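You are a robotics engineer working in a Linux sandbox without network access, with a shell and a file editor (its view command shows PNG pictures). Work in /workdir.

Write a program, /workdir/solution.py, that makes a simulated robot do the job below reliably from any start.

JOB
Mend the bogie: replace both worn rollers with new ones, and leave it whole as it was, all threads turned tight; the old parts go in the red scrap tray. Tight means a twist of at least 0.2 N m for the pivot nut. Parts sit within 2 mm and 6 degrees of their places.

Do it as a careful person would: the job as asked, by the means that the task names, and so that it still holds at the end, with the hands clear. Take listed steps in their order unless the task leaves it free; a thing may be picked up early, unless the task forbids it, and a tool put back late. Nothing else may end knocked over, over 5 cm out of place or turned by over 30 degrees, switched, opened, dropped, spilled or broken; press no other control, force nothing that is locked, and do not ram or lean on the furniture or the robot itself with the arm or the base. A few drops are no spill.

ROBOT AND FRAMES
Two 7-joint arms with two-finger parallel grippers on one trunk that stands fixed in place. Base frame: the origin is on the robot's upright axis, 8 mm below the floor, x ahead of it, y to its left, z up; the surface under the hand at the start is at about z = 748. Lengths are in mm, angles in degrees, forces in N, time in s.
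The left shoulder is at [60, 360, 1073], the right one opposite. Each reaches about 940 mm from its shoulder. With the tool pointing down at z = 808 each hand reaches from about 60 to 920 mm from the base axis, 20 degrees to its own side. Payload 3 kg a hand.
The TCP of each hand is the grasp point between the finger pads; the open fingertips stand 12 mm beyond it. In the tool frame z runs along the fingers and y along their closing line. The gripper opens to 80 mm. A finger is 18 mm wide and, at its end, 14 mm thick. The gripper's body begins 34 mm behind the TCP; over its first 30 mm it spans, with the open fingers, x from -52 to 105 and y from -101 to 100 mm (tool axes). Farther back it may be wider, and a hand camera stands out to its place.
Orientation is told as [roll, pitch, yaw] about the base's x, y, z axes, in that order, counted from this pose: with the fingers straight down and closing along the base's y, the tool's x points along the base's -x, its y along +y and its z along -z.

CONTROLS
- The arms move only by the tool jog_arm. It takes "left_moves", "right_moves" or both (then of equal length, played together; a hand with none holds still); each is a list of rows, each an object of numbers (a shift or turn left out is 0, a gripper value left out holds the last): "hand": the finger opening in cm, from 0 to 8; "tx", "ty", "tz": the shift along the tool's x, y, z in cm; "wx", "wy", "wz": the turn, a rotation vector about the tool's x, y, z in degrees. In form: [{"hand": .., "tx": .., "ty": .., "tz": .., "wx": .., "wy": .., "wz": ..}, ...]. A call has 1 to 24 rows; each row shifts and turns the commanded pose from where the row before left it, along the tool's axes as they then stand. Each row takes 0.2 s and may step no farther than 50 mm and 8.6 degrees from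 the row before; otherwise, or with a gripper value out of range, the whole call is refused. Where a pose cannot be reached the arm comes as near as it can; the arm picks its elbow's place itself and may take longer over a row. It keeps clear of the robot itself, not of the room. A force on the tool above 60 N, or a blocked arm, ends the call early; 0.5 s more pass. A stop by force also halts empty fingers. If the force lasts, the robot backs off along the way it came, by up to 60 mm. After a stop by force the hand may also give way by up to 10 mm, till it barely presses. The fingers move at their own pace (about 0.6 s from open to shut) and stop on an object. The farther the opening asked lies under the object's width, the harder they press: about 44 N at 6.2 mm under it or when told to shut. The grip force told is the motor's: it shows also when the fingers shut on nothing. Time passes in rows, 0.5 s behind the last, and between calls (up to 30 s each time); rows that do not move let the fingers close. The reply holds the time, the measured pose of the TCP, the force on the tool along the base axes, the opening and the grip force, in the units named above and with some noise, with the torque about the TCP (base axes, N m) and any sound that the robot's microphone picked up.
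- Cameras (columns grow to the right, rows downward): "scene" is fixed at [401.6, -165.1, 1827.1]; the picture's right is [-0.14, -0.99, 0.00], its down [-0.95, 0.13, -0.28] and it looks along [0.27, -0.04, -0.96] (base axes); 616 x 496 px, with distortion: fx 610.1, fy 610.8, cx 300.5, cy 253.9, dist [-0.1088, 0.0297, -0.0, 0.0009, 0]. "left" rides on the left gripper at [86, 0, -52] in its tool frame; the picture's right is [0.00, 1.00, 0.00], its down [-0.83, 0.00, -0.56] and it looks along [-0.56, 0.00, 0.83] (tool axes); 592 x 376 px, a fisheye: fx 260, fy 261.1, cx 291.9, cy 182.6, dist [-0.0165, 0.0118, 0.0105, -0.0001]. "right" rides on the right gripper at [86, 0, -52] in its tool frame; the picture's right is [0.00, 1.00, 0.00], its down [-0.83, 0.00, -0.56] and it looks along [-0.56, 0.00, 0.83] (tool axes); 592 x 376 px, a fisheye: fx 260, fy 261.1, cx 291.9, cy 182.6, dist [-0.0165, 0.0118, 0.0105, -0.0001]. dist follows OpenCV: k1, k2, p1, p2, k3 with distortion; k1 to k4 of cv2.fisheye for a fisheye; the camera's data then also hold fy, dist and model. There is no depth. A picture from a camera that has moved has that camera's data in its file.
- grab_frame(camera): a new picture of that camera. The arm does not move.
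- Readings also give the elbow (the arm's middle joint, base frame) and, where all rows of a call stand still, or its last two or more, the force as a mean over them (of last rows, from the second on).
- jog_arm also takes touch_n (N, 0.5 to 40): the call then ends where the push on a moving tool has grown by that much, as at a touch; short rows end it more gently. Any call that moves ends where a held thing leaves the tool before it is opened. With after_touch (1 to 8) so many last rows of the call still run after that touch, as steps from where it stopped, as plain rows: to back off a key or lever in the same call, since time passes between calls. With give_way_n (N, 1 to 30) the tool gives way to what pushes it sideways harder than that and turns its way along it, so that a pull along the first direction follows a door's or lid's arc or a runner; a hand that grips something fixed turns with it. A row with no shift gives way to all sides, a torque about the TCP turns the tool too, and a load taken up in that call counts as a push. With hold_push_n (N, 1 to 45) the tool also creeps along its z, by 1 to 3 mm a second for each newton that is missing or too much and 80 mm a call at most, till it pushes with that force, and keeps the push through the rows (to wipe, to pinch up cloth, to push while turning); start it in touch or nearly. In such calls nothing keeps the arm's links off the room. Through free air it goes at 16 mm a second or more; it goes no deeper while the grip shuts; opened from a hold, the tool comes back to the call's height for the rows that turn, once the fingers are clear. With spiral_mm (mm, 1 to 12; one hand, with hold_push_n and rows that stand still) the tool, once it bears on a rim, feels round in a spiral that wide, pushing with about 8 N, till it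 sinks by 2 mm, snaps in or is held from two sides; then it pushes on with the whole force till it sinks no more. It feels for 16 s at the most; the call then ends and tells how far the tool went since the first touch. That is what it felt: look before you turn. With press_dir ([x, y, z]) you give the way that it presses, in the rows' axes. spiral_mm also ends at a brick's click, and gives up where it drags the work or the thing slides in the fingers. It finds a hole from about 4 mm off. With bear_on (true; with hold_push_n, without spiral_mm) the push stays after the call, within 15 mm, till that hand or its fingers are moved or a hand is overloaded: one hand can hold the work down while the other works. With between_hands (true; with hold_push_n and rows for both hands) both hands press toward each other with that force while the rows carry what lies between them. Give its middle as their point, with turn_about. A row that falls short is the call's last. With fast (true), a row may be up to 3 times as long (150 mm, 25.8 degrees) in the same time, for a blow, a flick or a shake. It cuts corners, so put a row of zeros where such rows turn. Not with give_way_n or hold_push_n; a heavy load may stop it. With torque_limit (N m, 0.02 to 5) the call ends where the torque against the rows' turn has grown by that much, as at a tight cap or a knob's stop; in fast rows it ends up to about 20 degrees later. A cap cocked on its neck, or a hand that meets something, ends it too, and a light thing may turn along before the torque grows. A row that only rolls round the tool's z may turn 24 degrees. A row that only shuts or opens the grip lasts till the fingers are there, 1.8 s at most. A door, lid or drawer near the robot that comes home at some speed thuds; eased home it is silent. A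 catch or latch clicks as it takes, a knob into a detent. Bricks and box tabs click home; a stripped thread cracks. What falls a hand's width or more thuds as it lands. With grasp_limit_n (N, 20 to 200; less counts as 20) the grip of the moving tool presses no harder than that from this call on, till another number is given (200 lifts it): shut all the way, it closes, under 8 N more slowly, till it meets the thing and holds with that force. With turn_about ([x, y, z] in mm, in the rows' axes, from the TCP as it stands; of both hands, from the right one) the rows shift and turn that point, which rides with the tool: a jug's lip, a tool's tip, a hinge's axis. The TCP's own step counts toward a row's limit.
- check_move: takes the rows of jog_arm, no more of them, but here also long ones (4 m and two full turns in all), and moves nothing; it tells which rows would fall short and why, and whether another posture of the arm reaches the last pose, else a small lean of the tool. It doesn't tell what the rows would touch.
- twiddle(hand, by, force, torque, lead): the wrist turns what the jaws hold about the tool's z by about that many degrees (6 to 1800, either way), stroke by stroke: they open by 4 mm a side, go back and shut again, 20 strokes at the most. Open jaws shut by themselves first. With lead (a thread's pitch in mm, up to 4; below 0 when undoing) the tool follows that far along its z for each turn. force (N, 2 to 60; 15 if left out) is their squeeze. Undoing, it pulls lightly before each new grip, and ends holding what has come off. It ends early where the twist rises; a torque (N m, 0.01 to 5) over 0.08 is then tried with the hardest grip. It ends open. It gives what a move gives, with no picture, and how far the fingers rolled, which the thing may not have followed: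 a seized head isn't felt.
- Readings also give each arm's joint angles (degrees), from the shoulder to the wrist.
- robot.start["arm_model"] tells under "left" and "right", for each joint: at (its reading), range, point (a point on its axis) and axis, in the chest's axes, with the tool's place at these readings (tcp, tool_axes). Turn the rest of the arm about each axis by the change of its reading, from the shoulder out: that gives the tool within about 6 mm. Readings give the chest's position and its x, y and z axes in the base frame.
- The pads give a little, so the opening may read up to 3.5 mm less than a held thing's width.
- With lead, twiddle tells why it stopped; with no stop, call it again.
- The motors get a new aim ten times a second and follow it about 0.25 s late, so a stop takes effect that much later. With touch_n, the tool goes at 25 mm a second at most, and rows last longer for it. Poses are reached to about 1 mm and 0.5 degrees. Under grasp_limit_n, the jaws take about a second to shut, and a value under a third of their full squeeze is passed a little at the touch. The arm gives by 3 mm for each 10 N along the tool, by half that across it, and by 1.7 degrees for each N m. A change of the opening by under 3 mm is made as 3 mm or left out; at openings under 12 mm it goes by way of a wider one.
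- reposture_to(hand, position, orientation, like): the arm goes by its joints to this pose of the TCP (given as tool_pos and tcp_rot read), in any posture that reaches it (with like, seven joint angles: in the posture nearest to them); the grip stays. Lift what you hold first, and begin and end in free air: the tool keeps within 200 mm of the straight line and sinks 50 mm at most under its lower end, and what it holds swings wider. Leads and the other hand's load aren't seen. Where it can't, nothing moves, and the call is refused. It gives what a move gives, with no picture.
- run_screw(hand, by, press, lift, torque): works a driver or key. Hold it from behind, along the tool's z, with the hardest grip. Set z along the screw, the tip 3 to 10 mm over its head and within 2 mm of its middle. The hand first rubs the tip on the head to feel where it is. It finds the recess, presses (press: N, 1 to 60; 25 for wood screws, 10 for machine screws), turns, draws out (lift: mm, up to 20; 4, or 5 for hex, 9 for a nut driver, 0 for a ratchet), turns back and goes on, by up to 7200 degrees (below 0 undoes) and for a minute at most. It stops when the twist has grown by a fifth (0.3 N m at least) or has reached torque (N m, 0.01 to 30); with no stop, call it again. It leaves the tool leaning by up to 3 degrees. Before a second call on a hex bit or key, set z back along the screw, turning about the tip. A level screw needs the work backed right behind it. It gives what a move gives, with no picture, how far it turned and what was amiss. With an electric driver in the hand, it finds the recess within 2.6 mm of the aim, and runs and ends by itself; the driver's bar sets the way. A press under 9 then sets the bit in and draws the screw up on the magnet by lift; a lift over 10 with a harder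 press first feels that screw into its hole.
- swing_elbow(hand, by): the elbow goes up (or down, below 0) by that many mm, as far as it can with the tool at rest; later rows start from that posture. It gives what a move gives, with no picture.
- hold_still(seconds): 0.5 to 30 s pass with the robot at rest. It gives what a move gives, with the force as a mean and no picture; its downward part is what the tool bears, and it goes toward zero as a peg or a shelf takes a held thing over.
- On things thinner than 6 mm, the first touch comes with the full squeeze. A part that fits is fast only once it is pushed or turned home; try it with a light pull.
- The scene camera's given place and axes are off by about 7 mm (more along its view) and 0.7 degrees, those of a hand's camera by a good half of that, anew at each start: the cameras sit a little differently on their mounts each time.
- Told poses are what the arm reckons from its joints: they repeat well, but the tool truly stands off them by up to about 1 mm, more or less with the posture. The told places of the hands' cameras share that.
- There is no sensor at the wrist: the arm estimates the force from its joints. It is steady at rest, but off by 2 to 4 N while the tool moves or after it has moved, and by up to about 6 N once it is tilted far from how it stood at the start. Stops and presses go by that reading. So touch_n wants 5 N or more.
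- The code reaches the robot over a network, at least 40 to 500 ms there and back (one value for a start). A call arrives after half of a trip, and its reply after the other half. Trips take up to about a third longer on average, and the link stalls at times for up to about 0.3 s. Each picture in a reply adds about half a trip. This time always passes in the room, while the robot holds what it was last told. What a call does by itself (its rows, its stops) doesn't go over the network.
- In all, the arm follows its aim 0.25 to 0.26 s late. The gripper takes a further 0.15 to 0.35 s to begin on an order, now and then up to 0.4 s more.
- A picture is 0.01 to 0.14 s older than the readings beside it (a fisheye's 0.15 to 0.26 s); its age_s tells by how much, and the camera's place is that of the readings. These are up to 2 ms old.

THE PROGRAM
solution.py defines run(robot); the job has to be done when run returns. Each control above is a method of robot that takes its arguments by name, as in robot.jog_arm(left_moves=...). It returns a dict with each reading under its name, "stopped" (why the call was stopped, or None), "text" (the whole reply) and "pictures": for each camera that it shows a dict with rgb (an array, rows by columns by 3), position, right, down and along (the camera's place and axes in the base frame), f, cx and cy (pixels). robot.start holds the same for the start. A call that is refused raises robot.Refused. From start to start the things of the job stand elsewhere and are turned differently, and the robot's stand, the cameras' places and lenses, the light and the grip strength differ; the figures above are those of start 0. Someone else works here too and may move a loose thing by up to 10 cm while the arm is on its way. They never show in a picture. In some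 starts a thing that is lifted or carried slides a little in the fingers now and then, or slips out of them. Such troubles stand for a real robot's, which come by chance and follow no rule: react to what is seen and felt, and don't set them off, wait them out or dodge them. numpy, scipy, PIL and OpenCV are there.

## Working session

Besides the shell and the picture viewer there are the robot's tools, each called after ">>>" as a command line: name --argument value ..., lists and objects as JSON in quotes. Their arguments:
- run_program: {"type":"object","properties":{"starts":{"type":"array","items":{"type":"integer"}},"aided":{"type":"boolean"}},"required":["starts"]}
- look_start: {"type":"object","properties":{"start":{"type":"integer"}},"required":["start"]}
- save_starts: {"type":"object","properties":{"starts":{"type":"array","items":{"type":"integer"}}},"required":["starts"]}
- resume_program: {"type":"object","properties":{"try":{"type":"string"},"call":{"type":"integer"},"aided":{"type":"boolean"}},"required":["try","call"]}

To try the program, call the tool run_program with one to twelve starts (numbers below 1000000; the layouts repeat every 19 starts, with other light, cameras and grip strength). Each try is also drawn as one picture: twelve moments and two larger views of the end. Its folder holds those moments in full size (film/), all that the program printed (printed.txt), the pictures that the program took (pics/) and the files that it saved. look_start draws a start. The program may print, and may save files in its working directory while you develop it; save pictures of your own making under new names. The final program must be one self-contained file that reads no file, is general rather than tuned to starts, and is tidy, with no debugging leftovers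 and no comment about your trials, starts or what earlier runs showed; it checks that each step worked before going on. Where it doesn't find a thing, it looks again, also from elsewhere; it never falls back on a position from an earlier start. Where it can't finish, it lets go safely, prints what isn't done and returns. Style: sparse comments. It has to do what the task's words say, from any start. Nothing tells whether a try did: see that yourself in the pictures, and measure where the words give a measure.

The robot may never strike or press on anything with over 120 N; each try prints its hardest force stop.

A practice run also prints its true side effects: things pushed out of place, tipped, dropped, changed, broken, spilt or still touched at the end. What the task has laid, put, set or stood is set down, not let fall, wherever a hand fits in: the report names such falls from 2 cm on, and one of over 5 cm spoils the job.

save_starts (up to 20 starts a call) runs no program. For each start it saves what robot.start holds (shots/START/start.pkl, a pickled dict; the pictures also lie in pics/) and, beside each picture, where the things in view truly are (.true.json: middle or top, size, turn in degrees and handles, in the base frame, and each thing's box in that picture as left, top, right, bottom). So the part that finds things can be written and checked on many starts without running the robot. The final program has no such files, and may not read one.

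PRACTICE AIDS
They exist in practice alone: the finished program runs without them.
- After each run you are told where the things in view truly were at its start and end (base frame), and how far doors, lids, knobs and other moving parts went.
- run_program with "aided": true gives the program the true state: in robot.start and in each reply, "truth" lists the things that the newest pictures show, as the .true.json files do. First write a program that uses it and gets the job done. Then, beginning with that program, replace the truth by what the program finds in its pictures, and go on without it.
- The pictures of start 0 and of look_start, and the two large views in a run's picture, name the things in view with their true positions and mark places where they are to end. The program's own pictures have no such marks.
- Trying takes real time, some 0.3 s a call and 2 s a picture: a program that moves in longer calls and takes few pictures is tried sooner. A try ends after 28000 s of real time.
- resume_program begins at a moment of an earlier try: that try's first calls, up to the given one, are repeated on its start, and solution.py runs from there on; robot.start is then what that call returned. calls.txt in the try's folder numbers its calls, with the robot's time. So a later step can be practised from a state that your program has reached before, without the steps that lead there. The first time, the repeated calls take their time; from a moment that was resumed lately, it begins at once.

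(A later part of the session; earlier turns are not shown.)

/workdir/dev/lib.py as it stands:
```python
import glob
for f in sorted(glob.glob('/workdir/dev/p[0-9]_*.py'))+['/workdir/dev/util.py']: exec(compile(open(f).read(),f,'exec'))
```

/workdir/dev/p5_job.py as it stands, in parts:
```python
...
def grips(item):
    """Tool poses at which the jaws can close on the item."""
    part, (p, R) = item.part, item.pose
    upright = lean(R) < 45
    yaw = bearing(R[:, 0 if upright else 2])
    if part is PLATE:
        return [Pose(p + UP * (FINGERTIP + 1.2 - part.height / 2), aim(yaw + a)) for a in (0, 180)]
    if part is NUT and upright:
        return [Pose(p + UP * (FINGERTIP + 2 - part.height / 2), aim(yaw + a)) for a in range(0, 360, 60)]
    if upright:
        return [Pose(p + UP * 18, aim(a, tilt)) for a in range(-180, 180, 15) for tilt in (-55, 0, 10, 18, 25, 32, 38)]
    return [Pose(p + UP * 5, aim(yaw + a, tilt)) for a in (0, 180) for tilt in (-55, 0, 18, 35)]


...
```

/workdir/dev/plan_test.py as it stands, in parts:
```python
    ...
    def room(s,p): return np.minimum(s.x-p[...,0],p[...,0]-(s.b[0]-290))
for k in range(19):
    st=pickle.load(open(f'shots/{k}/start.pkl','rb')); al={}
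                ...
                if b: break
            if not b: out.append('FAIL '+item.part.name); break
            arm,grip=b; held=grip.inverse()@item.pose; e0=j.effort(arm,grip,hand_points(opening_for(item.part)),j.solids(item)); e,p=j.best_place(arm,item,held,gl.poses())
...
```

```bash
cd /workdir; sed -i 's/for tilt in (-55, 0, 10, 18, 25, 32, 38)/for tilt in (0, 10, 18, 25, 32, 38)/' dev/p5_job.py; sed -e 's/for k in range(19)/for k in [9]/' -e "s/if not b: out.append('FAIL '+item.part.name); break/if not b: print(j.free_spots(item),[(a.hand,j.effort(a,g_,hand_points(71),j.solids(item)),a.stretch(g_)) for a in j.arms for g_ in grips(item)],j.bogie,j.tray.pose); break/" dev/plan_test.py > dev/t.py; python3 dev/t.py
```

```text
[array([676., 154., 731.]), array([716., 194., 731.]), array([716., 114., 731.])] [('left', inf, 766.5397701795202), ('left', inf, 766.5397701795202), ('right', np.float64(1.2979163761656725), 672.0042590255789), ('right', inf, 672.0042590255789)] Pose(p=array([ 776., -106.,  731.]), R=array([[ 0., -1.,  0.],
       [ 1.,  0.,  0.],
       [ 0.,  0.,  1.]])) Pose(p=array([ 791., -326.,  749.]), R=array([[ 0.,  1.,  0.],
       [-1.,  0.,  0.],
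       [ 0.,  0.,  1.]]))
9 nut@[-160.  -20.] | worn:r t10 y90>60 (1,1) | worn:r t0 y90>30 (3,1) | new :l t25 y-15>-76 (3,6) | new :r t10 y30>92 (1,1) | side:r t0 y90>90 (1,1) | pivo:r t0 y60>30 (0,1) 0.5s
```

```bash
cd /workdir; ls; ls dev runs; cat dev/build.sh; cat dev/p1_geom.py dev/p2_parts.py
```

```text
__pycache__
dev
pics
runs
shots
solution.py
start0
v
dev:
base0.py
base1.py
build.sh
e1.py
e2.py
e3.py
e4.py
e5.py
e6.py
e7.py
e8.py
lib.py
mont.py
p1_geom.py
p2_parts.py
p3_vision.py
p4_arm.py
p5_job.py
plan_test.py
t.py
trace.py
util.py
vis0.py

runs:
002_start1
003_start0
004_start0
005_start0
006_start0
007_start0
008_start0
009_start1
009_start10
009_start13
009_start17
009_start2
009_start3
009_start5
009_start6
010_start0
cd /workdir; cat dev/p[0-9]_*.py > solution.py; [ "$1" = final ] || cat dev/trace.py >> solution.py; python3 -m py_compile solution.py && wc -l solution.py
"""Mends the bogie: nut and side plate off, worn rollers into the tray, new rollers on, plate and nut back."""
from collections import namedtuple
from itertools import product

import cv2
import numpy as np
from scipy import ndimage
from scipy.spatial.transform import Rotation

UP = np.array([0.0, 0.0, 1.0])
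FINGERS_DOWN = np.diag([-1.0, 1.0, -1.0])


class Trouble(Exception):
    """A step did not work out as planned."""


class Pose(namedtuple("Pose", "p R")):
    def __matmul__(self, other):
        return Pose(self.p + self.R @ other.p, self.R @ other.R)

    def inverse(self):
        return Pose(-self.R.T @ self.p, self.R.T)

    def place(self, points):
        return points @ self.R.T + self.p

    def raised(self, dz):
        return Pose(self.p + UP * dz, self.R)

    def at_height(self, z):
        return self.raised(z - self.p[2])


def vec(*values):
    return np.array(values, float)


def norm(v):
    return float(np.linalg.norm(v))


def apart(a, b):
    """Level distance between two poses."""
    return norm((a.p - b.p)[:2])


def wrap(angle, period=360):
    return (angle + period / 2) % period - period / 2


def turn(rotvec):
    return Rotation.from_rotvec(np.array(rotvec, float), degrees=True).as_matrix()


def rotvec(R):
    return Rotation.from_matrix(R).as_rotvec(degrees=True)


def spin(yaw):
    c, s = np.cos(np.radians(yaw)), np.sin(np.radians(yaw))
    return np.array([[c, -s, 0], [s, c, 0], [0, 0, 1]])


def bearing(v):
    return float(np.degrees(np.arctan2(v[1], v[0])))


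def lean(R):
    """Angle between the z axis and the upright, whichever end is up."""
    return float(np.degrees(np.arccos(min(1.0, abs(R[2, 2])))))


def aim(yaw, tilt=0):
    """Tool axes with a level closing line; the fingers lean by tilt toward the heading yaw."""
    return spin(yaw) @ turn([0, -tilt, 0]) @ FINGERS_DOWN


def yaw_of(R):
    return bearing(R[:, 1]) - 90


def circle(radius, x=0.0, count=48):
    a = np.arange(count) * 2 * np.pi / count
    return np.column_stack([x + radius * np.cos(a), radius * np.sin(a), np.zeros(count)])


def prism(outline, height):
    return np.vstack([outline + UP * height / 2, outline - UP * height / 2])


def lattice(*spans, step):
    """Points that fill a box, corners included."""
    return np.array(list(product(*(np.linspace(a, b, 1 + int(np.ceil(abs(b - a) / step))) for a, b in spans))))


# Sizes in mm; heights are counted from the bench.
BENCH = 748.0
PIN_OFFSET = 48.0
ROLLER_SEAT = 38.0
PLATE_TOP = 109.0
STUD_TOP = 127.5
THREAD_LENGTH = 12.5
TRAY_HALF = vec(100, 75)
TRAY_FLOOR = 4.0
FINGERTIP = 12.3

# A part's z is along its hole. Rims are the edges on its end faces; width is what the jaws close on.
Part = namedtuple("Part", "name tone hull rims height width")
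ROLLER_HULL = np.vstack([prism(circle(r), h) for r, h in ((29, 54), (28.2, 58), (26, 60))])
PLATE_OUTLINE = np.vstack([circle(17, -PIN_OFFSET), circle(17, PIN_OFFSET), [[0, 23, 0], [0, -23, 0]]])
TRAY_OUTLINE = np.array([[x, y, 0] for x in (-1, 1) for y in (-1, 1)]) * vec(*TRAY_HALF, 0)
HEXAGON = circle(14.2, count=6)
PLATE = Part("side plate", "blue", prism(PLATE_OUTLINE, 10), [circle(9.7, -PIN_OFFSET), circle(9.7, PIN_OFFSET)], 10, 46)
NEW = Part("new roller", "orange", ROLLER_HULL, [circle(20)], 60, 58)
WORN = Part("worn roller", "brown", ROLLER_HULL, [], 60, 58)
NUT = Part("pivot nut", "steel", prism(HEXAGON, 15), [0.98 * HEXAGON, circle(8.5)], 15, 25)
TRAY = Part("scrap tray", "red", prism(TRAY_OUTLINE, 36), [], 36, 150)

ON_SIDE = turn([90, 0, 0])


def rests(part, floor):
    """The ways in which a part may lie on a level surface, at the base frame's axis."""
    yaws = {PLATE.name: range(0, 180, 10), TRAY.name: range(0, 180, 10), NUT.name: range(0, 60, 15)}
    ways = [Pose(UP * (floor + part.height / 2), spin(yaw)) for yaw in yaws.get(part.name, [0])]
    if part.name not in (PLATE.name, TRAY.name):
        ways += [Pose(UP * (floor + part.width / 2), spin(yaw) @ ON_SIDE) for yaw in range(0, 180, 15)]
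    return ways


def finger_boxes(opening):
    inner = opening / 2
    boxes = [((-10, 10), (inner, inner + 15), (-7, FINGERTIP)), ((-10, 10), (inner + 7, inner + 22), (-20, -7)),
             ((-11, 11), (inner + 8, inner + 28), (-34, -20))]
    return [(x, (side * y[0], side * y[1]), z) for x, y, z in boxes for side in (-1, 1)]


def solid(pose, top, radius, half=(0, 0), offset=(0, 0)):
    """An upright block with round corners, as a row of numbers."""
    yaw = bearing(pose.R[:, 0])
    x, y, _ = pose.p + spin(yaw) @ vec(*offset, 0)
    return [x, y, np.cos(np.radians(yaw)), np.sin(np.radians(yaw)), *half, radius, top]


def gaps(points, solids):
    """Level distance of each point from each solid."""
    x, y, c, s, half_x, half_y, radius, _ = np.array(solids).T
    dx, dy = points[:, :1] - x, points[:, 1:2] - y
    return np.hypot(np.maximum(np.abs(c * dx + s * dy) - half_x, 0),
                    np.maximum(np.abs(c * dy - s * dx) - half_y, 0)) - radius


def solids_of(part, pose):
    top = pose.place(part.hull)[:, 2].max()
    if part is TRAY:
        walls = [solid(pose, top, 2, TRAY_HALF * along, (TRAY_HALF - 2) * along[::-1] * side)
                 for along in np.eye(2) for side in (-1, 1)]
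        return walls + [solid(pose, top - part.height + TRAY_FLOOR, 0, TRAY_HALF)]
    if part is PLATE:
        return [solid(pose, top, 21, (PIN_OFFSET - 4, 0))]
    radius = np.hypot(*part.hull[:, :2].T).max()
    return [solid(pose, top, radius) if lean(pose.R) < 45 else solid(pose, top, 0, (radius, part.height / 2))]


def frame_solids(bogie):
    """The fixed parts of the bogie, whose pose lies on the bench under the stud."""
    z = bogie.p[2]
    pins = [solid(bogie, z + PLATE_TOP, 9, offset=(side * PIN_OFFSET, 0)) for side in (-1, 1)]
    return pins + [solid(bogie, z + STUD_TOP, 9), solid(bogie, z + ROLLER_SEAT, 21, (PIN_OFFSET, 0)),
                   solid(bogie, z + 26, 0, (35, 42)), solid(bogie, z + 16, 5, (72, 55))]
```

```bash
cd /workdir; cat dev/p3_vision.py dev/p4_arm.py
```

```text
def ramp(x, low, high):
    return np.clip((x - low) / (high - low), 0, 1)


class View:
    """A picture with its camera.

    mount is the camera's measured offset from its told place; screens are convex bodies that block the view.
    """

    def __init__(self, picture, mount, screens=()):
        self.lens, self.mount, self.screens = picture, mount, screens
        self.told = np.array(picture["position"], float)
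        self.axes = Rotation.from_matrix(np.column_stack([picture[k] for k in ("right", "down", "along")])).as_matrix()
        self.fisheye = picture.get("model") == "fisheye"
        self.rgb = self.balanced(picture["rgb"])
        self.tones = {}
        self.open = self.open_pixels()

    def open_pixels(self):
        v, u = np.indices(self.rgb.shape[:2])
        mask = ((u > 2) & (u < u.max() - 2) & (v > 2) & (v < v.max() - 2)).astype(np.uint8)
        if self.fisheye:
            mask[np.hypot(u - self.lens["cx"], v - self.lens["cy"]) > 0.48 * u.max()] = 0
        for points in self.screens:
            outline = cv2.convexHull(np.rint(self.project(points)).astype(np.int32))
            cv2.fillConvexPoly(mask, outline, 0)
            cv2.polylines(mask, [outline], True, 0, 8)
        return mask

    @staticmethod
    def balanced(rgb):
        """Scales the colours so that the grey bench reads 100."""
        x = cv2.blur(rgb, (5, 5))[::4, ::4].reshape(-1, 3).astype(float)
        x = x[(x.min(1) > 20) & (x.max(1) < 240)]
        if len(x) < 50:
            return rgb.astype(np.float32)
        chroma = np.log(x[:, [0, 2]] / x[:, [1]])
        grey, cast = x[:, 1] > 0, vec(-0.03, -0.08)
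        for radius in (0.3, 0.2, 0.12, 0.08):
            near = np.linalg.norm(chroma - cast, axis=1) < radius
            if near.sum() > 50:
                grey, cast = near, np.median(chroma[near], 0)
        white = np.exp([cast[0], 0, cast[1]]) * np.median(x[grey, 1])
        return (rgb * (100 / white)).astype(np.float32)

    def tone(self, name):
        """How much each pixel looks like the named colour, from 0 to 1."""
        if name not in self.tones:
            r, g, b = cv2.split(cv2.GaussianBlur(self.rgb, (0, 0), 0.7))
            warmth = (r - b) / (r + b + 10)
            hue = (g - b) / np.maximum(r - b, 1)
            light = np.log(r + g + b + 30)

            def standing_out():
                coarse = np.clip((light - 3.4) * 60, 0, 255).astype(np.uint8)
                return ramp(np.abs(light - 3.4 - cv2.medianBlur(coarse, 81) / 60), 0.03, 0.3)

            def plain():
                smooth = cv2.medianBlur(light, 5)
                even = cv2.morphologyEx(smooth, cv2.MORPH_GRADIENT, np.ones((5, 5))) < 0.2
                tint = cv2.blur(np.dstack([warmth, (2 * g - r - b) / (2 * g + r + b + 20)]), (5, 5))
                return even & (np.abs(tint).max(2) < 0.08) & (np.abs(smooth - np.log(330)) < 0.7)

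            makers = {
                "bench": plain,
                "blue": lambda: ramp(-warmth, 0, 0.35),
                "orange": lambda: ramp(warmth, 0.1, 0.65) * ramp(hue, 0.08, 0.24) * ramp(-hue, -0.7, -0.52),
                "brown": lambda: ramp(warmth, 0.05, 0.25) * ramp(hue, 0.12, 0.26) * ramp(-r, -110, -80),
                "red": lambda: ramp(warmth, 0.08, 0.35) * ramp(-hue, -0.4, -0.25),
                "steel": lambda: standing_out() * ramp(-np.abs(warmth), -0.35, -0.2),
                "shade": lambda: np.dstack([2.5 * light, 2.5 * warmth]),
            }
            self.tones[name] = makers[name]().astype(np.float32)
        return self.tones[name]

    def frame(self, mount=None):
        mount = self.mount if mount is None else mount
        return Pose(self.told + self.axes @ mount[:3], self.axes @ turn(mount[3:]))

    def project(self, points, mount=None):
        eye, axes = self.frame(mount)
        c = (points - eye) @ axes
        k = self.lens["dist"]
        r = np.hypot(c[..., 0], c[..., 1]) + 1e-9
        if self.fisheye:
            a = np.minimum(np.arctan2(r, c[..., 2]), 1.6)
            bent = a * np.polyval([k[3], k[2], k[1], k[0], 1], a * a)
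        else:
            a = np.minimum(r / np.maximum(c[..., 2], 1e-6), 1.2)
            bent = a * np.polyval([k[4], k[1], k[0], 1], a * a)
        return np.stack([self.lens["cx"] + self.lens["f"] * bent * c[..., 0] / r,
                         self.lens["cy"] + self.lens["fy"] * bent * c[..., 1] / r], -1)

    def sample(self, image, uv, how=cv2.INTER_LINEAR):
        flat = uv.reshape(-1, uv.shape[-2], 2).astype(np.float32)
        values = cv2.remap(image, flat, None, how, borderMode=cv2.BORDER_REPLICATE)
        return values.reshape(uv.shape[:-1] + image.shape[2:])

    def shows(self, uv):
        return self.sample(self.open, uv, cv2.INTER_NEAREST) > 0


def spaced(loop, gauge, count):
    """Points spread along a closed line, evenly as measured on gauge, and the points just after them."""
    loop, gauge = np.vstack([loop, loop[:1]]), np.vstack([gauge, gauge[:1]])
    length = np.append(0, np.cumsum(np.linalg.norm(np.diff(gauge, axis=0), axis=1)))
    return [np.column_stack([np.interp((np.arange(count) + shift) * length[-1] / count, length, c) for c in loop.T])
            for shift in (0.5, 0.6)]


def contour(part, pose, view, count=100):
    """Points of the part's visible edges (part frame) and their normals in the picture, out of the material."""
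    eye = pose.inverse().place(view.frame().p)
    rays = part.hull - eye
    ahead = -eye / norm(eye)
    flat = (rays @ np.linalg.svd(ahead[None])[2][1:].T) / np.maximum(rays @ ahead, 1)[:, None]
    order = cv2.convexHull((flat * 1000).astype(np.float32), returnPoints=False)[:, 0]
    loops = [(*spaced(part.hull[order], flat[order], count), 1)]
    if abs(eye[2]) > part.height / 2 + 0.25 * norm(eye):
        for rim in part.rims:
            rim = rim + UP * np.sign(eye[2]) * part.height / 2
            loops.append((*spaced(rim, rim, int(count * norm(np.ptp(rim, axis=0)) / (3 * part.width)) + 12), -1))
    points, normals = [], []
    for here, onward, sign in loops:
        a, b = view.project(pose.place(here)), view.project(pose.place(onward))
        n = (b - a)[:, ::-1] * [1, -1]
        n /= np.linalg.norm(n, axis=1, keepdims=True) + 1e-12
        points.append(here)
        normals.append(n * sign * np.sign(np.sum(n * (a - a.mean(0)))))
    return np.vstack(points), np.vstack(normals)


def find_edges(part, pose, view, span):
    """Seeks the part's edge within span px of each contour point; also counts the points that are in sight."""
    points, normals = contour(part, pose, view)
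    uv = view.project(pose.place(points))
    offsets = np.arange(-span - 3, span + 3.01, 0.5)
    line = uv[:, None] + offsets[:, None] * normals[:, None]
    side = normals[:, None, ::-1] * [1, -1]
    shiny = part.tone == "steel"
    image = view.tone("shade" if shiny else part.tone)
    profile = np.mean([view.sample(image, line + k * side) for k in (-1.2, 0, 1.2)], 0)
    s = np.arange(-3, 3.01, 0.5)
    kernel = -s * np.exp(-s * s / 3.5)
    step = cv2.filter2D(profile, -1, kernel[None] / kernel[:6].sum())[:, 6:-6]
    if shiny:
        step = np.linalg.norm(step, axis=2)
        step = step / (0.6 + step)
    offsets = offsets[6:-6]
    best = np.argmax(step * (1 - 0.4 * (offsets / span) ** 2), 1).clip(1, len(offsets) - 2)
    before, peak, after = (step[np.arange(len(best)), best + k] for k in (-1, 0, 1))
    shift = offsets[best] + 0.5 * np.clip((before - after) / np.minimum(2 * (before - 2 * peak + after), -1e-6), -1, 1)
    shown = view.shows(uv)
    found = shown & (peak > 0.2) & (np.abs(shift) < span - 0.4)
    return points[found], normals[found], (uv + shift[:, None] * normals)[found], shown.sum()


def agreement(part, pose, views):
    """Share of the part's contour that meets an edge in the pictures."""
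    hits = total = 0
    for view in views:
        within = 1 + 0.3 * view.lens["f"] / norm(view.told - pose.p)
        points, normals, edges, count = find_edges(part, pose, view, within + 2)
        hits += np.sum(np.abs(np.sum((view.project(pose.place(points)) - edges) * normals, 1)) < within)
        total += count
    return hits / max(total, 40)


def fit(part, pose, views, freedom, axes=np.eye(3), spans=(8, 5, 3, 3), calibrate=False):
    """Fits the part's contour to the pictures. freedom: likely shifts (mm) and turns (degrees) about axes.

    With calibrate, the mount of the one camera that took them is measured as well.
    """
    spread = np.concatenate([np.maximum(freedom, 1e-3), vec(2.5, 2.5, 6, 0.35, 0.35, 0.35)])[:12 if calibrate else 6]
    x = np.concatenate([np.zeros(6), views[0].mount])[:len(spread)]

    def placed(x):
        return Pose(pose.p + axes @ x[:3], turn(axes @ x[3:6]) @ pose.R)

    def misses(x, edges):
        guess, mount = placed(x), x[6:] if calibrate else None
        return np.concatenate([np.sum((view.project(guess.place(points), mount) - seen) * normals, 1)
                               for view, (points, normals, seen, _) in zip(views, edges)])

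    for span in spans:
        edges = [find_edges(part, placed(x), view, span) for view in views]
        r = misses(x, edges)
        J = np.column_stack([(misses(x + d, edges) - r) / 0.01 for d in 0.01 * np.eye(len(x))])
        change = np.zeros(len(x))
        for scale in (span / 2, span / 4, span / 6, span / 6):
            weight = 0.5 / (1 + ((r + J @ change) / scale) ** 2)
            change = -np.linalg.solve((J.T * weight) @ J + np.diag(spread ** -2.0),
                                      (J.T * weight) @ r + x / spread ** 2)
        x = x + change
        if calibrate:
            views[0].mount[:] = x[6:]
            for view in views:
                view.open = view.open_pixels()
    return placed(x)


def contrast(part, pose, views, shifts=np.zeros((1, 3))):
    """How much more of the part's colour lies just inside its outline than just outside, for each shift."""
    total = count = 0
    for view in views:
        points, normals = contour(part._replace(rims=()), pose, view, 48)
        uv = view.project(pose.place(points) + shifts[:, None])
        reach = normals * max(2, min(part.width / 9, 6) * view.lens["f"] / norm(view.told - pose.p))
        inside, outside = (view.sample(view.tone(part.tone), uv + k * reach) for k in (-1, 1))
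        shown = view.shows(uv)
        total, count = total + np.sum((inside - outside) * shown, 1), count + shown.sum(1)
    return total / np.maximum(count, 30)


def blobs(part, views, centre, half, z, most=6):
    """Places at the height z where the pictures show much of the part's colour."""
    step = part.width / 8
    xs, ys = (np.arange(c - h, c + h, step) for c, h in zip(centre, half))
    points = np.stack([*np.meshgrid(xs, ys, indexing="ij"), np.full((len(xs), len(ys)), z)], -1)
    total = count = 0
    for view in views:
        uv = view.project(points)
        total, count = total + view.sample(view.tone(part.tone), uv) * view.shows(uv), count + view.shows(uv)
    mean = (total / np.maximum(count, 1)).astype(np.float32)
    heat = cv2.GaussianBlur(mean, (0, 0), 3) - 0.8 * cv2.GaussianBlur(mean, (0, 0), 9)
    peaks = (heat == cv2.dilate(heat, np.ones((7, 7)))) & (heat > 0.05)
    return points[peaks][np.argsort(-heat[peaks])[:most]]


def search(part, views, ways, centre, half, loose_z=0.0):
    """Poses at which the pictures show the part lying in one of the given ways, the likeliest first."""
    size = 2 * np.linalg.norm(part.hull[:, :2], axis=1).max()
    shifts = lattice((-size / 4, size / 4), (-size / 4, size / 4), (0, 0), step=size / 24)
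    found = []
    for seed in blobs(part, views, centre, half, np.median([way.p[2] for way in ways])):
        guesses = [Pose(vec(seed[0], seed[1], way.p[2]), way.R) for way in ways]
        scores = np.array([contrast(part, guess, views, shifts) for guess in guesses])
        options = []
        for k in np.argsort(-scores.max(1))[:3]:
            if scores[k].max() > 0.15:
                guess = Pose(guesses[k].p + shifts[scores[k].argmax()], guesses[k].R)
                pose = fit(part, guess, views, [10, 10, loose_z, 0, 0, 10])
                options.append((agreement(part, pose, views), contrast(part, pose, views)[0], pose))
        if options:
            found.append(max(options, key=lambda option: option[0] * option[1]))
    return sorted(found, key=lambda option: -option[0] * option[1])


class BenchMap:
    """Tells how far a point is from the bench's edge and from things that are not part of the job."""
    STEP = 5.0
    CORNER = vec(250, -800)

    def __init__(self, views, z, solids, middle):
        xs, ys = (self.CORNER[k] + self.STEP * np.arange(n) for k, n in enumerate((200, 320)))
        points = np.stack([*np.meshgrid(xs, ys, indexing="ij"), np.full((len(xs), len(ys)), z)], -1)
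        bare = gaps(points.reshape(-1, 3), solids).min(1).reshape(points.shape[:2]) < 30
        for view in views:
            uv = view.project(points)
            seen = view.shows(uv) & (view.sample(view.tone("bench"), uv) > 0.5)
            patches = ndimage.label(ndimage.binary_opening(seen, np.ones((5, 5))))[0]
            bare |= np.isin(patches, patches[(patches > 0) & (points[..., 0] < middle[0])])
        patches = ndimage.label(ndimage.binary_opening(bare, np.ones((5, 5))))[0]
        bench = patches == patches[self.cell(middle)]
        holes = ndimage.label(~bench)[0]
        bench |= (np.bincount(holes.ravel()) * self.STEP ** 2 < 2500)[holes]
        self.distance = self.STEP * (ndimage.distance_transform_edt(bench) - ndimage.distance_transform_edt(~bench))

    def cell(self, points):
        index = np.clip(np.rint((points[..., :2] - self.CORNER) / self.STEP).astype(int), 0, [199, 319])
        return index[..., 0], index[..., 1]

    def room(self, points):
        return self.distance[self.cell(points)]


STILL = {"tx": 0.0}
LONGEST_STRETCH = 706.0
ROLL_MIDDLE = -45.0
HAND_BAR = [((-20, 20), (y, y + 17), (-50, -33)) for y in range(-102, 102, 17)]
HAND_BODY = np.vstack([
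    lattice((-16, 16), (-96, 96), (-33, -33), step=11), lattice((-22, 22), (-102, 102), (-50, -50), step=22),
    lattice((-54, -30), (-17, 17), (-44, -44), step=12), lattice((95, 95), (-15, 15), (-46, -46), step=10),
    lattice((35, 113), (-15, 15), (-64, -64), step=15), circle(55, count=12) + [0, 0, -105]])


def hand_points(opening):
    return np.vstack([HAND_BODY] + [lattice(*box, step=20) for box in finger_boxes(opening)])


class Arm:
    """One arm with its camera. load is the item in the jaws and held its pose in the tool frame."""

    def __init__(self, robot, hand, readings):
        self.robot, self.hand, self.readings = robot, hand, readings
        self.side = 1 if hand == "left" else -1
        self.shoulder = vec(60, 360 * self.side, 0) + readings["chest position"]
        self.home = Pose(vec(480, 400 * self.side, 1080), aim(0))
        self.mount = np.zeros(6)
        self.load = self.held = None

    def read(self, name):
        return self.readings[f"{self.hand}_{name}"]

    @property
    def pose(self):
        turned = Rotation.from_euler("xyz", self.read("tcp_rot"), degrees=True).as_matrix()
        return Pose(vec(*self.read("tool_pos")), turned @ FINGERS_DOWN)

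    @property
    def opening(self):
        return self.read("gripper_width")

    def azimuth(self, point):
        return bearing(point - self.shoulder)

    def wrist(self, tool):
        flange = tool.p - 207 * tool.R[:, 2]
        inward = self.shoulder - flange
        inward -= tool.R[:, 2] * (inward @ tool.R[:, 2])
        return flange + 88 * inward / norm(inward)

    def stretch(self, tool):
        return norm(self.wrist(tool) - self.shoulder)

    def roll(self, tool):
        """How far the last joint stands from the middle of its range."""
        return wrap(self.side * (yaw_of(tool.R) - self.azimuth(tool.p)) - ROLL_MIDDLE)

    def viewpoint(self, point, height, swing=0):
        """A tool pose that high above the point and aimed at it."""
        for tilt in range(10, 61, 10):
            R = aim(self.azimuth(point) + swing, tilt)
            tool = Pose(point + R[:, 2] * height / R[2, 2], R)
            if self.stretch(tool) < LONGEST_STRETCH - 20:
                break
        return tool

    def call(self, control, **arguments):
        try:
            reply = getattr(self.robot, control)(**arguments)
        except self.robot.Refused as refusal:
            raise Trouble(f"{control} was refused: {refusal}") from refusal
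        self.readings.update(reply)
        return reply["stopped"]

    def jog(self, rows, **options):
        """Plays the rows and tells why they stopped, if they did."""
        for k in range(0, len(rows), 24):
            stopped = self.call("jog_arm", **{f"{self.hand}_moves": rows[k:k + 24]}, **options)
            if self.load and self.opening < self.load.part.width - 12:
                raise Trouble(f"the {self.let_slip().part.name} slipped out")
            if stopped:
                return stopped
        return None

    def let_slip(self):
        item, self.load = self.load, None
        item.pose, item.lost = self.pose @ self.held, True
        return item

    def rows(self, goal, step):
        """A straight way to the goal; it goes round the side that keeps the last joint in range."""
        start = self.pose
        swing = wrap(yaw_of(goal.R) - yaw_of(start.R))
        slew = self.azimuth(goal.p) - self.azimuth(start.p)
        roll = self.read("joint angles")[6] - ROLL_MIDDLE
        swing = min((swing + k for k in (0, -360, 360)), key=lambda s: abs(roll + self.side * (s - slew)))
        bend = rotvec(start.R.T @ spin(-swing) @ goal.R)
        count = int(np.ceil(max(1, norm(goal.p - start.p) / step, np.hypot(norm(bend), swing) / 6.5)))
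        rows, R = [], start.R
        for share in np.arange(1, count + 1) / count:
            onward = spin(swing * share) @ start.R @ turn(bend * share)
            values = np.concatenate([R.T @ (goal.p - start.p) / count / 10, rotvec(R.T @ onward)])
            rows.append(dict(zip(("tx", "ty", "tz", "wx", "wy", "wz"), values.tolist())))
            R = onward
        return rows

    def is_at(self, goal, within):
        return norm(self.pose.p - goal.p) < within and norm(rotvec(self.pose.R.T @ goal.R)) < within

    def move(self, goal, step=40, opening=None, within=3.0):
        for _ in range(3):
            rows = self.rows(goal, min(step, 30) if self.load else step) + [STILL] * (1 + (within < 2))
            if opening is not None:
                rows[0]["hand"] = opening / 10
            stopped = self.jog(rows)
            if stopped:
                raise Trouble(f"the {self.hand} arm was stopped: {stopped}")
            if self.is_at(goal, within):
                return
        if not self.is_at(goal, 3):
            raise Trouble(f"the {self.hand} arm falls short")

    def rise(self, z, step=40):
        if self.pose.p[2] < z - 3:
            self.move(self.pose.at_height(z), step, within=5)

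    def creep(self, goal, touch=7):
        """Moves slowly to the goal; tells whether something was touched on the way."""
        return bool(self.jog(self.rows(goal, 4) + [STILL], touch_n=touch))

    def feel_in(self):
        """Presses down and circles till the held part sinks over its pin."""
        self.jog([STILL] * 4, hold_push_n=12, spiral_mm=5, press_dir=(self.pose.R.T @ -UP).tolist())

    def jaws(self, opening):
        self.jog([{"hand": opening / 10}])

    def look(self):
        picture = self.robot.grab_frame(camera=self.hand)["pictures"][self.hand]
        tool = self.pose
        screens = [tool.place(lattice(*box, step=200)) for box in HAND_BAR + finger_boxes(self.opening)]
        return View(picture, self.mount, screens)
```

```bash
cd /workdir; wc dev/p5_job.py; sed -n 1,420p dev/p5_job.py
```

```text
  529  2951 25084 dev/p5_job.py
CRUISE = 200.0
WORK_AREA = (720, 0), (330, 640)

# Where an item is to go. poses() lists the choices; entry is how far it slides over a pin; watch is looked at first.
Goal = namedtuple("Goal", "poses reached entry watch")


class Item:
    """A loose part. seats are its places on the bogie; lost means that pose is only where it was last known."""

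    def __init__(self, part, pose, seats=(), seated=False):
        self.part, self.pose, self.seats, self.seated = part, pose, seats, seated
        self.lost = False


def variants(part, pose):
    """The poses that look the same as this one."""
    if part is PLATE:
        return [pose]
    spins = range(0, 360, 60 if part is NUT else 15)
    return [Pose(pose.p, pose.R @ flip @ spin(a)) for flip in (np.eye(3), ON_SIDE @ ON_SIDE) for a in spins]


def grips(item):
    """Tool poses at which the jaws can close on the item."""
    part, (p, R) = item.part, item.pose
    upright = lean(R) < 45
    yaw = bearing(R[:, 0 if upright else 2])
    if part is PLATE:
        return [Pose(p + UP * (FINGERTIP + 1.2 - part.height / 2), aim(yaw + a)) for a in (0, 180)]
    if part is NUT and upright:
        return [Pose(p + UP * (FINGERTIP + 2 - part.height / 2), aim(yaw + a)) for a in range(0, 360, 60)]
    if upright:
        return [Pose(p + UP * 18, aim(a, tilt)) for a in range(-180, 180, 15) for tilt in (0, 10, 18, 25, 32, 38)]
    return [Pose(p + UP * 5, aim(yaw + a, tilt)) for a in (0, 180) for tilt in (-55, 0, 18, 35)]


def opening_for(part):
    return min(80, part.width + 25)


class Job:
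    def __init__(self, robot):
        self.robot = robot
        readings = dict(robot.start)
        self.arms = [Arm(robot, hand, readings) for hand in ("left", "right")]
        self.bench = BENCH
        self.items = []
        self.failed_poses = []
        self.main = self.bogie = self.map = None
        self.nut = self.plate = self.tray = None
        self.worn, self.new = [], []

    # Getting about

    @property
    def cruise(self):
        return self.bench + CRUISE

    def park(self, arm):
        if not arm.is_at(arm.home, 10):
            self.fly(arm, arm.home)

    def fly(self, arm, goal, opening=None):
        """Up, across above everything, and to the goal's side no lower than cruising height."""
        arm.rise(self.cruise)
        goal = goal.at_height(max(goal.p[2], self.cruise))
        try:
            arm.move(goal, opening=opening)
        except Trouble as trouble:
            if "falls short" not in str(trouble):
                raise
            self.failed_poses.append((arm, goal))
            raise

    def travel(self, arm, goal, opening=None, within=3.0):
        for other in self.arms:
            if other is not arm:
                self.park(other)
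        if apart(arm.pose, goal) > 12 or norm(rotvec(arm.pose.R.T @ goal.R)) > 12:
            self.fly(arm, goal, opening)
        if not arm.is_at(goal, within / 2):
            arm.move(goal, opening=opening, within=within)

    def view_of(self, point, arm=None, swing=0, height=None):
        arm = arm or min(self.arms, key=lambda a: norm(a.shoulder - point) + 100 * a.is_at(a.home, 10))
        self.travel(arm, arm.viewpoint(point, height or self.cruise + 10 - point[2], swing), 80)
        return arm.look()

    def overview(self, attempt):
        """Pictures of the whole bench from both hands; each attempt takes them from elsewhere."""
        x, y, yaw = ((560, 260, -15), (620, 170, 10), (540, 440, -35))[attempt % 3]
        views = []
        for arm in self.arms:
            self.travel(arm, Pose(vec(x, y * arm.side, 1110), aim(yaw * arm.side, 15)), 80)
            views.append(arm.look())
        return views

    # Finding things

    def survey(self):
        for attempt in range(3):
            views = self.overview(attempt)
            ways = [way for dz in (-15, -5, 5) for way in rests(PLATE, BENCH + PLATE_TOP - PLATE.height + dz)]
            for _, score, guess in search(PLATE, views, ways, *WORK_AREA, loose_z=10)[:2]:
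                close = self.measure_bogie(guess) if score > 0.35 else None
                if close:
                    return self.take_stock(views + close)
        raise Trouble("the bogie cannot be found")

    def measure_bogie(self, plate):
        """Places the bogie and both hand cameras from close pictures of the side plate and one touch."""
        self.main, helper = sorted(self.arms, key=lambda arm: norm(arm.shoulder - plate.p))
        aside = [self.view_of(plate.p, helper, swing * helper.side, height) for swing, height in ((0, 150), (-35, 100))]
        views = [self.view_of(plate.p, self.main, 0, 140)]
        plate = fit(PLATE, plate, views, [10, 10, 6, 0, 0, 5], spans=(20, 14, 8, 5, 3))
        if agreement(PLATE, plate, views) < 0.45:
            return None
        plate = Pose(plate.p, spin(wrap(bearing(plate.R[:, 0]) - 90, 180) + 90))
        facing = bearing(plate.R[:, 0]) - 90
        for swing, height in ((-130, 105), (-90, 70), (-35, 70), (30, 70)):
            self.main.move(Pose(plate.p + UP * height, aim(facing + swing * self.main.side)), within=1.9)
            views.append(self.main.look())
            plate = fit(PLATE, plate, views, [5, 5, 8, 0, 0, 5], spans=(20, 14, 8, 5, 3, 3), calibrate=True)
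        if agreement(PLATE, plate, views) < 0.6:
            return None
        self.main.move(Pose(plate.p + UP * 40, aim(facing)), opening=46, within=1.9)
        if not self.main.creep(self.main.pose.raised(-40)):
            raise Trouble("the side plate cannot be felt")
        top = self.main.pose.p[2] - FINGERTIP
        self.main.rise(top + 60)
        if abs(top - plate.p[2] - PLATE.height / 2) > 8:
            raise Trouble("the side plate is not where it is seen")
        plate = plate.at_height(top - PLATE.height / 2)
        plate = fit(PLATE, plate, views, [5, 5, 0, 0, 0, 5], spans=(10, 6, 4, 3, 3), calibrate=True)
        fit(PLATE, plate, aside, [0.3, 0.3, 0.3, 0, 0, 0], spans=(20, 14, 8, 5, 3, 3), calibrate=True)
        self.bench = top - PLATE_TOP
        self.bogie = plate.at_height(self.bench)
        return views + aside

    def take_stock(self, views):
        bogie = self.bogie
        plate_seat = bogie.raised(PLATE_TOP - PLATE.height / 2)
        nut_seat = bogie.raised(PLATE_TOP + THREAD_LENGTH + NUT.height / 2)
        pins = [bogie @ Pose(vec(side * PIN_OFFSET, 0, ROLLER_SEAT + NEW.height / 2), np.eye(3)) for side in (-1, 1)]
        self.plate = Item(PLATE, plate_seat, [plate_seat], seated=True)
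        self.nut = Item(NUT, nut_seat, [nut_seat], seated=True)
        self.worn = [Item(WORN, pin, [pin], seated=True) for pin in pins]
        self.tray = Item(TRAY, bogie)
        self.new = [Item(NEW, bogie, pins) for _ in pins]
        self.items = [self.plate, self.nut, *self.worn]
        for item in (self.tray, *self.new):
            if not self.recognise(item, views[:2], *WORK_AREA):
                self.comb_bench(item)
            self.items.append(item)
        self.map = BenchMap(views, self.bench, self.solids(), bogie.p)

    def solids(self, without=None):
        known = [item for item in self.items if item is not without and not item.lost
                 and all(arm.load is not item for arm in self.arms)]
        return frame_solids(self.bogie) + [s for item in known for s in solids_of(item.part, item.pose)]

    def in_tray(self, pose, margin=0):
        return bool(np.all(np.abs(self.tray.pose.inverse().place(pose.p)[:2]) < TRAY_HALF - margin))

    def is_free(self, item, pose):
        """Whether no like part is known to be there."""
        return all(other is item or other.lost or other.part is not item.part or apart(other.pose, pose) > 40
                   for other in self.items)

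    def recognise(self, item, views, centre, half):
        """Seeks the item in a part of the bench, and on its seats."""
        part = item.part
        for seat in item.seats:
            if self.is_free(item, seat) and self.sits_at(part, seat, views):
                item.pose, item.seated, item.lost = seat, True, False
                return True
        for agreed, score, pose in search(part, views, rests(part, self.bench), centre, half):
            if part is not TRAY and self.tray in self.items and self.in_tray(pose):
                pose = fit(part, pose.raised(TRAY_FLOOR), views, [10, 10, 0, 0, 0, 10])
                agreed = agreement(part, pose, views)
            clear = gaps(pose.p[None], frame_solids(self.bogie)).min() > 0
            if agreed > 0.45 and score > 0.35 and clear and self.is_free(item, pose):
                if pose.R[:, 0] @ item.pose.R[:, 0] < 0 and part is PLATE:
                    pose = Pose(pose.p, spin(180) @ pose.R)
                item.pose, item.seated, item.lost = pose, False, False
                return True
        return False

    def sits_at(self, part, seat, views):
        pose = fit(part, seat, views, [1, 1, 3, 0, 0, 20 if part is NUT else 3])
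        return norm(pose.p - seat.p) < 3.5 and agreement(part, pose, views) > 0.5

    def comb_bench(self, item):
        for attempt in range(3):
            if self.recognise(item, self.overview(attempt), *WORK_AREA):
                return
        raise Trouble(f"the {item.part.name} cannot be found")

    def find(self, item):
        """Looks for an item where it was last known, then round about, then all over the bench."""
        item.lost = True
        spot = item.pose.at_height(self.bench).p
        for shift, swing in (((0, 0), 0), ((-60, 110), -30), ((-60, -110), 30)):
            view = self.view_of(spot + vec(*shift, 0), swing=swing)
            if self.recognise(item, [view], spot[:2] + shift, (220, 220)):
                return
        self.comb_bench(item)

    def follow(self, item, view):
        """Updates the item's pose from a picture; tells whether it still lies about where it was."""
        before = item.pose
        pose = fit(item.part, before, [view], [6, 6, 0, 0, 0, 8], spans=(12, 8, 5, 3, 3))
        if agreement(item.part, pose, [view]) > 0.55 and contrast(item.part, pose, [view])[0] > 0.2:
            item.pose = pose
        elif not self.recognise(item, [view], before.p[:2], (150, 150)):
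            item.lost = True
            raise Trouble(f"the {item.part.name} is no longer where it was")
        return apart(before, item.pose) < 10 and norm(rotvec(before.R.T @ item.pose.R)) < 10

    # Choosing grips and places

    def effort(self, arm, tool, hand, solids):
        """How awkward a tool pose is; infinite if it is out of reach or the hand would hit something."""
        stretch = max(arm.stretch(tool), arm.stretch(tool.at_height(self.cruise)))
        if stretch > LONGEST_STRETCH or abs(arm.roll(tool)) > 145 or tool.R[2, 2] > -0.5:
            return np.inf
        points = np.vstack([tool.place(hand), arm.wrist(tool) + circle(50, count=8) - UP * 65])
        above = points[:, 2:] - np.array(solids)[:, -1]
        clearance = np.maximum(gaps(points, solids), 4 * above).min(0)
        if clearance.min() < 3 or points[:, 2].min() < self.bench + 0.5:
            return np.inf
        room = np.min(self.map.room(points) + 0.25 * (points[:, 2] - self.bench))
        failures = sum(a is arm and apart(pose, tool) < 30 and norm(rotvec(pose.R.T @ tool.R)) < 20
                       for a, pose in self.failed_poses)
        return (lean(tool.R) / 12 + max(0, stretch - 660) / 15 + ((arm.roll(tool) - 25) / 90) ** 2
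                + np.sum(np.maximum(0, 22 - clearance) ** 2) / 60 + max(0, 20 - room) / 6 + 10 * failures)

    def best_place(self, arm, item, held, poses):
        hand, solids, to_tool = hand_points(opening_for(item.part)), self.solids(item), held.inverse()
        return min(((self.effort(arm, pose @ to_tool, hand, solids), pose) for pose in poses),
                   key=lambda option: option[0], default=(np.inf, None))

    def best_grip(self, item, poses):
        """The arm and the grip that suit both the place where the item lies and one of the poses."""
        hand, solids = hand_points(opening_for(item.part)), self.solids(item)
        options = [(self.effort(arm, grip, hand, solids), arm, grip) for arm in self.arms for grip in grips(item)]
        least, best = np.inf, None
        for effort, arm, grip in sorted(options, key=lambda option: option[0]):
            if effort >= least:
                break
            effort += self.best_place(arm, item, grip.inverse() @ item.pose, poses)[0]
            if effort < least:
                least, best = effort, (arm, grip)
        return best

    def free_spots(self, item, count=3):
        """Bare places on the bench near the bogie that both arms can reach."""
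        points = self.bogie.p + lattice((-300, 0), (-300, 300), (0, 0), step=20)
        size = np.hypot(*item.part.hull[:, :2].T).max()
        room = np.minimum(gaps(points, self.solids(item)).min(1), self.map.room(points) - 30) - size
        reach = np.max([np.linalg.norm((points - arm.shoulder)[:, :2], axis=1) for arm in self.arms], 0)
        merit = (np.minimum(room, 70) - 0.15 * np.linalg.norm(points - self.bogie.p, axis=1)
                 - (0.3 if item.part.height > 20 else 0.05) * np.maximum(reach - 690, 0))
        spots = []
        for k in np.argsort(-merit):
            if room[k] > 5 and len(spots) < count and all(norm(points[k] - spot) > 50 for spot in spots):
                spots.append(points[k])
        return spots

    def on_bench(self, item, upright=True):
        def poses():
            ways = [Pose(UP * (item.part.height if upright else item.part.width) / 2, spin(yaw) @ R)
                    for yaw in range(0, 360, 30) for R in ([np.eye(3), ON_SIDE @ ON_SIDE] if upright else [ON_SIDE])]
            return [Pose(spot + way.p, way.R) for spot in self.free_spots(item) for way in ways]

        return Goal(poses, lambda: not item.seated, 0, None)

    def into_tray(self, item):
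        def poses():
            z = TRAY_FLOOR + (WORN.height - TRAY.height) / 2
            spots = [self.tray.pose @ Pose(vec(x, y, z), np.eye(3)) for x in (-52, 52) for y in (0, -25, 25)]
            others = [other.pose for other in self.items if other is not item and other is not self.tray]
            room = [min(apart(spot, other) for other in others) for spot in spots]
            spots = [spot for spot, r in zip(spots, room) if r >= min(90, max(room))][:6:2]
            return [pose for spot in spots for pose in variants(WORN, spot)]

        return Goal(poses, lambda: self.in_tray(item.pose, 25), 0, self.tray)

    def onto_bogie(self, item):
        def poses():
            return [pose for seat in item.seats if self.is_free(item, seat) for pose in variants(item.part, seat)]

        top = PLATE_TOP if item.part is NEW else STUD_TOP
        entry = self.bench + top - (item.seats[0].p[2] - item.part.height / 2)
        return Goal(poses, lambda: item.seated, entry, None)

    # Moving parts

    def transfer(self, item, goal):
        """Brings the item to the goal, by way of the bench if one grip does not suit both places."""
        goals = [goal, self.on_bench(item), self.on_bench(item, upright=False)]
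        trouble = None
        for _ in range(10):
            try:
                arm = next((arm for arm in self.arms if arm.load is item), None)
                if item.lost:
                    self.find(item)
                if goal.watch and goal.watch.lost and not arm:
                    self.find(goal.watch)
                if not arm and goal.reached():
                    return
                arm = arm or self.pick(item, goals)
                if arm:
                    self.put(arm, goals)
            except Trouble as caught:
                trouble = caught
                self.recover()
        raise Trouble(f"the {item.part.name} could not be brought to its place ({trouble})")

    def recover(self):
        for arm in self.arms:
            if not arm.load:
                arm.jaws(max(arm.opening, 50))
            arm.rise(self.cruise, 20)

    def pick(self, item, goals):
        """Takes the item and returns the arm, or None if it has been moved meanwhile."""
        if item is self.nut and item.seated:
            return self.unscrew()
        plan = next(filter(None, (self.best_grip(item, goal.poses()) for goal in goals)), None)
        if not plan:
            item.lost = not item.seated
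            raise Trouble(f"no hand can get at the {item.part.name}")
        arm, grip = plan
        part, held = item.part, grip.inverse() @ item.pose
        opening = opening_for(part)
        if not item.seated:
            back = (self.cruise - grip.p[2]) / grip.R[2, 2] * (lean(grip.R) < 40)
            self.travel(arm, Pose(grip.p + grip.R[:, 2] * back, grip.R).at_height(self.cruise), opening)
            if not self.follow(item, arm.look()):
                return None
        self.travel(arm, (item.pose @ held.inverse()).raised(55), opening, within=1.9)
        if not item.seated and not self.follow(item, arm.look()):
            return None
        grip = item.pose @ held.inverse()
        arm.move(grip.raised(42), within=1.5)
        if arm.creep(grip) and arm.pose.p[2] > grip.p[2] + 2.5:
            self.failed_poses.append((arm, grip))
            raise Trouble(f"the fingers touched something on the way to the {part.name}")
        if not item.seated and not self.follow(item, arm.look()):
            return None
        arm.jaws(0)
        if not -4 < arm.opening - part.width < 5:
            arm.jaws(opening)
            item.lost = True
            raise Trouble(f"the jaws did not close on the {part.name}")
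        self.lift(arm, item)
        return arm

    def lift(self, arm, item):
        held = arm.pose.inverse() @ item.pose
        arm.load, arm.held = item, Pose(held.p * [1, 0, 1], held.R)
        clear = self.bench + STUD_TOP + 15 - (item.pose.p[2] - item.part.height / 2) if item.seated else 20
        item.seated = False
        arm.rise(min(arm.pose.p[2] + clear, self.cruise), 10)
        arm.rise(self.cruise)

    def check_grip(self, arm):
        """Measures how the load sits in the jaws now; returns the picture."""
        part, tool, view = arm.load.part, arm.pose, arm.look()
        freedom = [4, 0.4, 4, 0.5, 6, 3 if part is PLATE else 0]
        starts = [tool @ Pose(vec(x, 0, z), turn([0, pitch, 0])) @ arm.held
                  for x, z, pitch in ((0, 0, 0), (0, 5, 0), (5, 0, 0), (-5, 0, 0), (0, 0, 10), (0, 0, -10))]
        fits = [fit(part, start, [view], freedom, tool.R, spans=(14, 10, 6, 4, 3)) for start in starts]
        scores = [agreement(part, pose, [view]) for pose in fits]
        scores[0] += 0.05
        if max(scores) > 0.5:
            arm.held = tool.inverse() @ fits[int(np.argmax(scores))]
        return view

    def put(self, arm, goals):
        item = arm.load
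        for goal in goals:
            effort, pose = self.best_place(arm, item, arm.held, [] if goal.watch and goal.watch.lost else goal.poses())
            if effort < np.inf:
                break
        else:
            raise Trouble(f"there is no place for the {item.part.name}")
        self.travel(arm, (pose @ arm.held.inverse()).at_height(self.cruise))
        view = self.check_grip(arm)
        if goal.watch:
            view.screens.append((arm.pose @ arm.held).place(item.part.hull))
            view.open = view.open_pixels()
            if not self.follow(goal.watch, view):
                return
        self.travel(arm, (pose @ arm.held.inverse()).raised(goal.entry + 15), within=1.9)
        self.check_grip(arm)
        tool = pose @ arm.held.inverse()
        arm.move(tool.raised(goal.entry + 7), within=1.0)
        touched = arm.creep(tool.raised(-8))
        if goal.entry and arm.pose.p[2] > tool.p[2] + 1.5:
            arm.feel_in()
        if not touched or abs(arm.pose.p[2] - tool.p[2]) > (3 if goal.entry else 6):
            self.failed_poses.append((arm, tool))
            raise Trouble(f"the {item.part.name} did not come to rest where it should")
        item.pose = pose if goal.entry else Pose((arm.pose @ arm.held).p, pose.R).at_height(pose.p[2])
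        item.seated, arm.load = bool(goal.entry), None
        arm.jaws(opening_for(item.part))
        arm.rise(arm.pose.p[2] + 25, 8)
        arm.rise(arm.pose.p[2] + 40)
        view = arm.look()
        if not item.seated:
            self.follow(item, view)
        elif item is not self.nut and not self.sits_at(item.part, pose, [view]):
            item.lost = True

    # The nut

    def see_nut(self):
```

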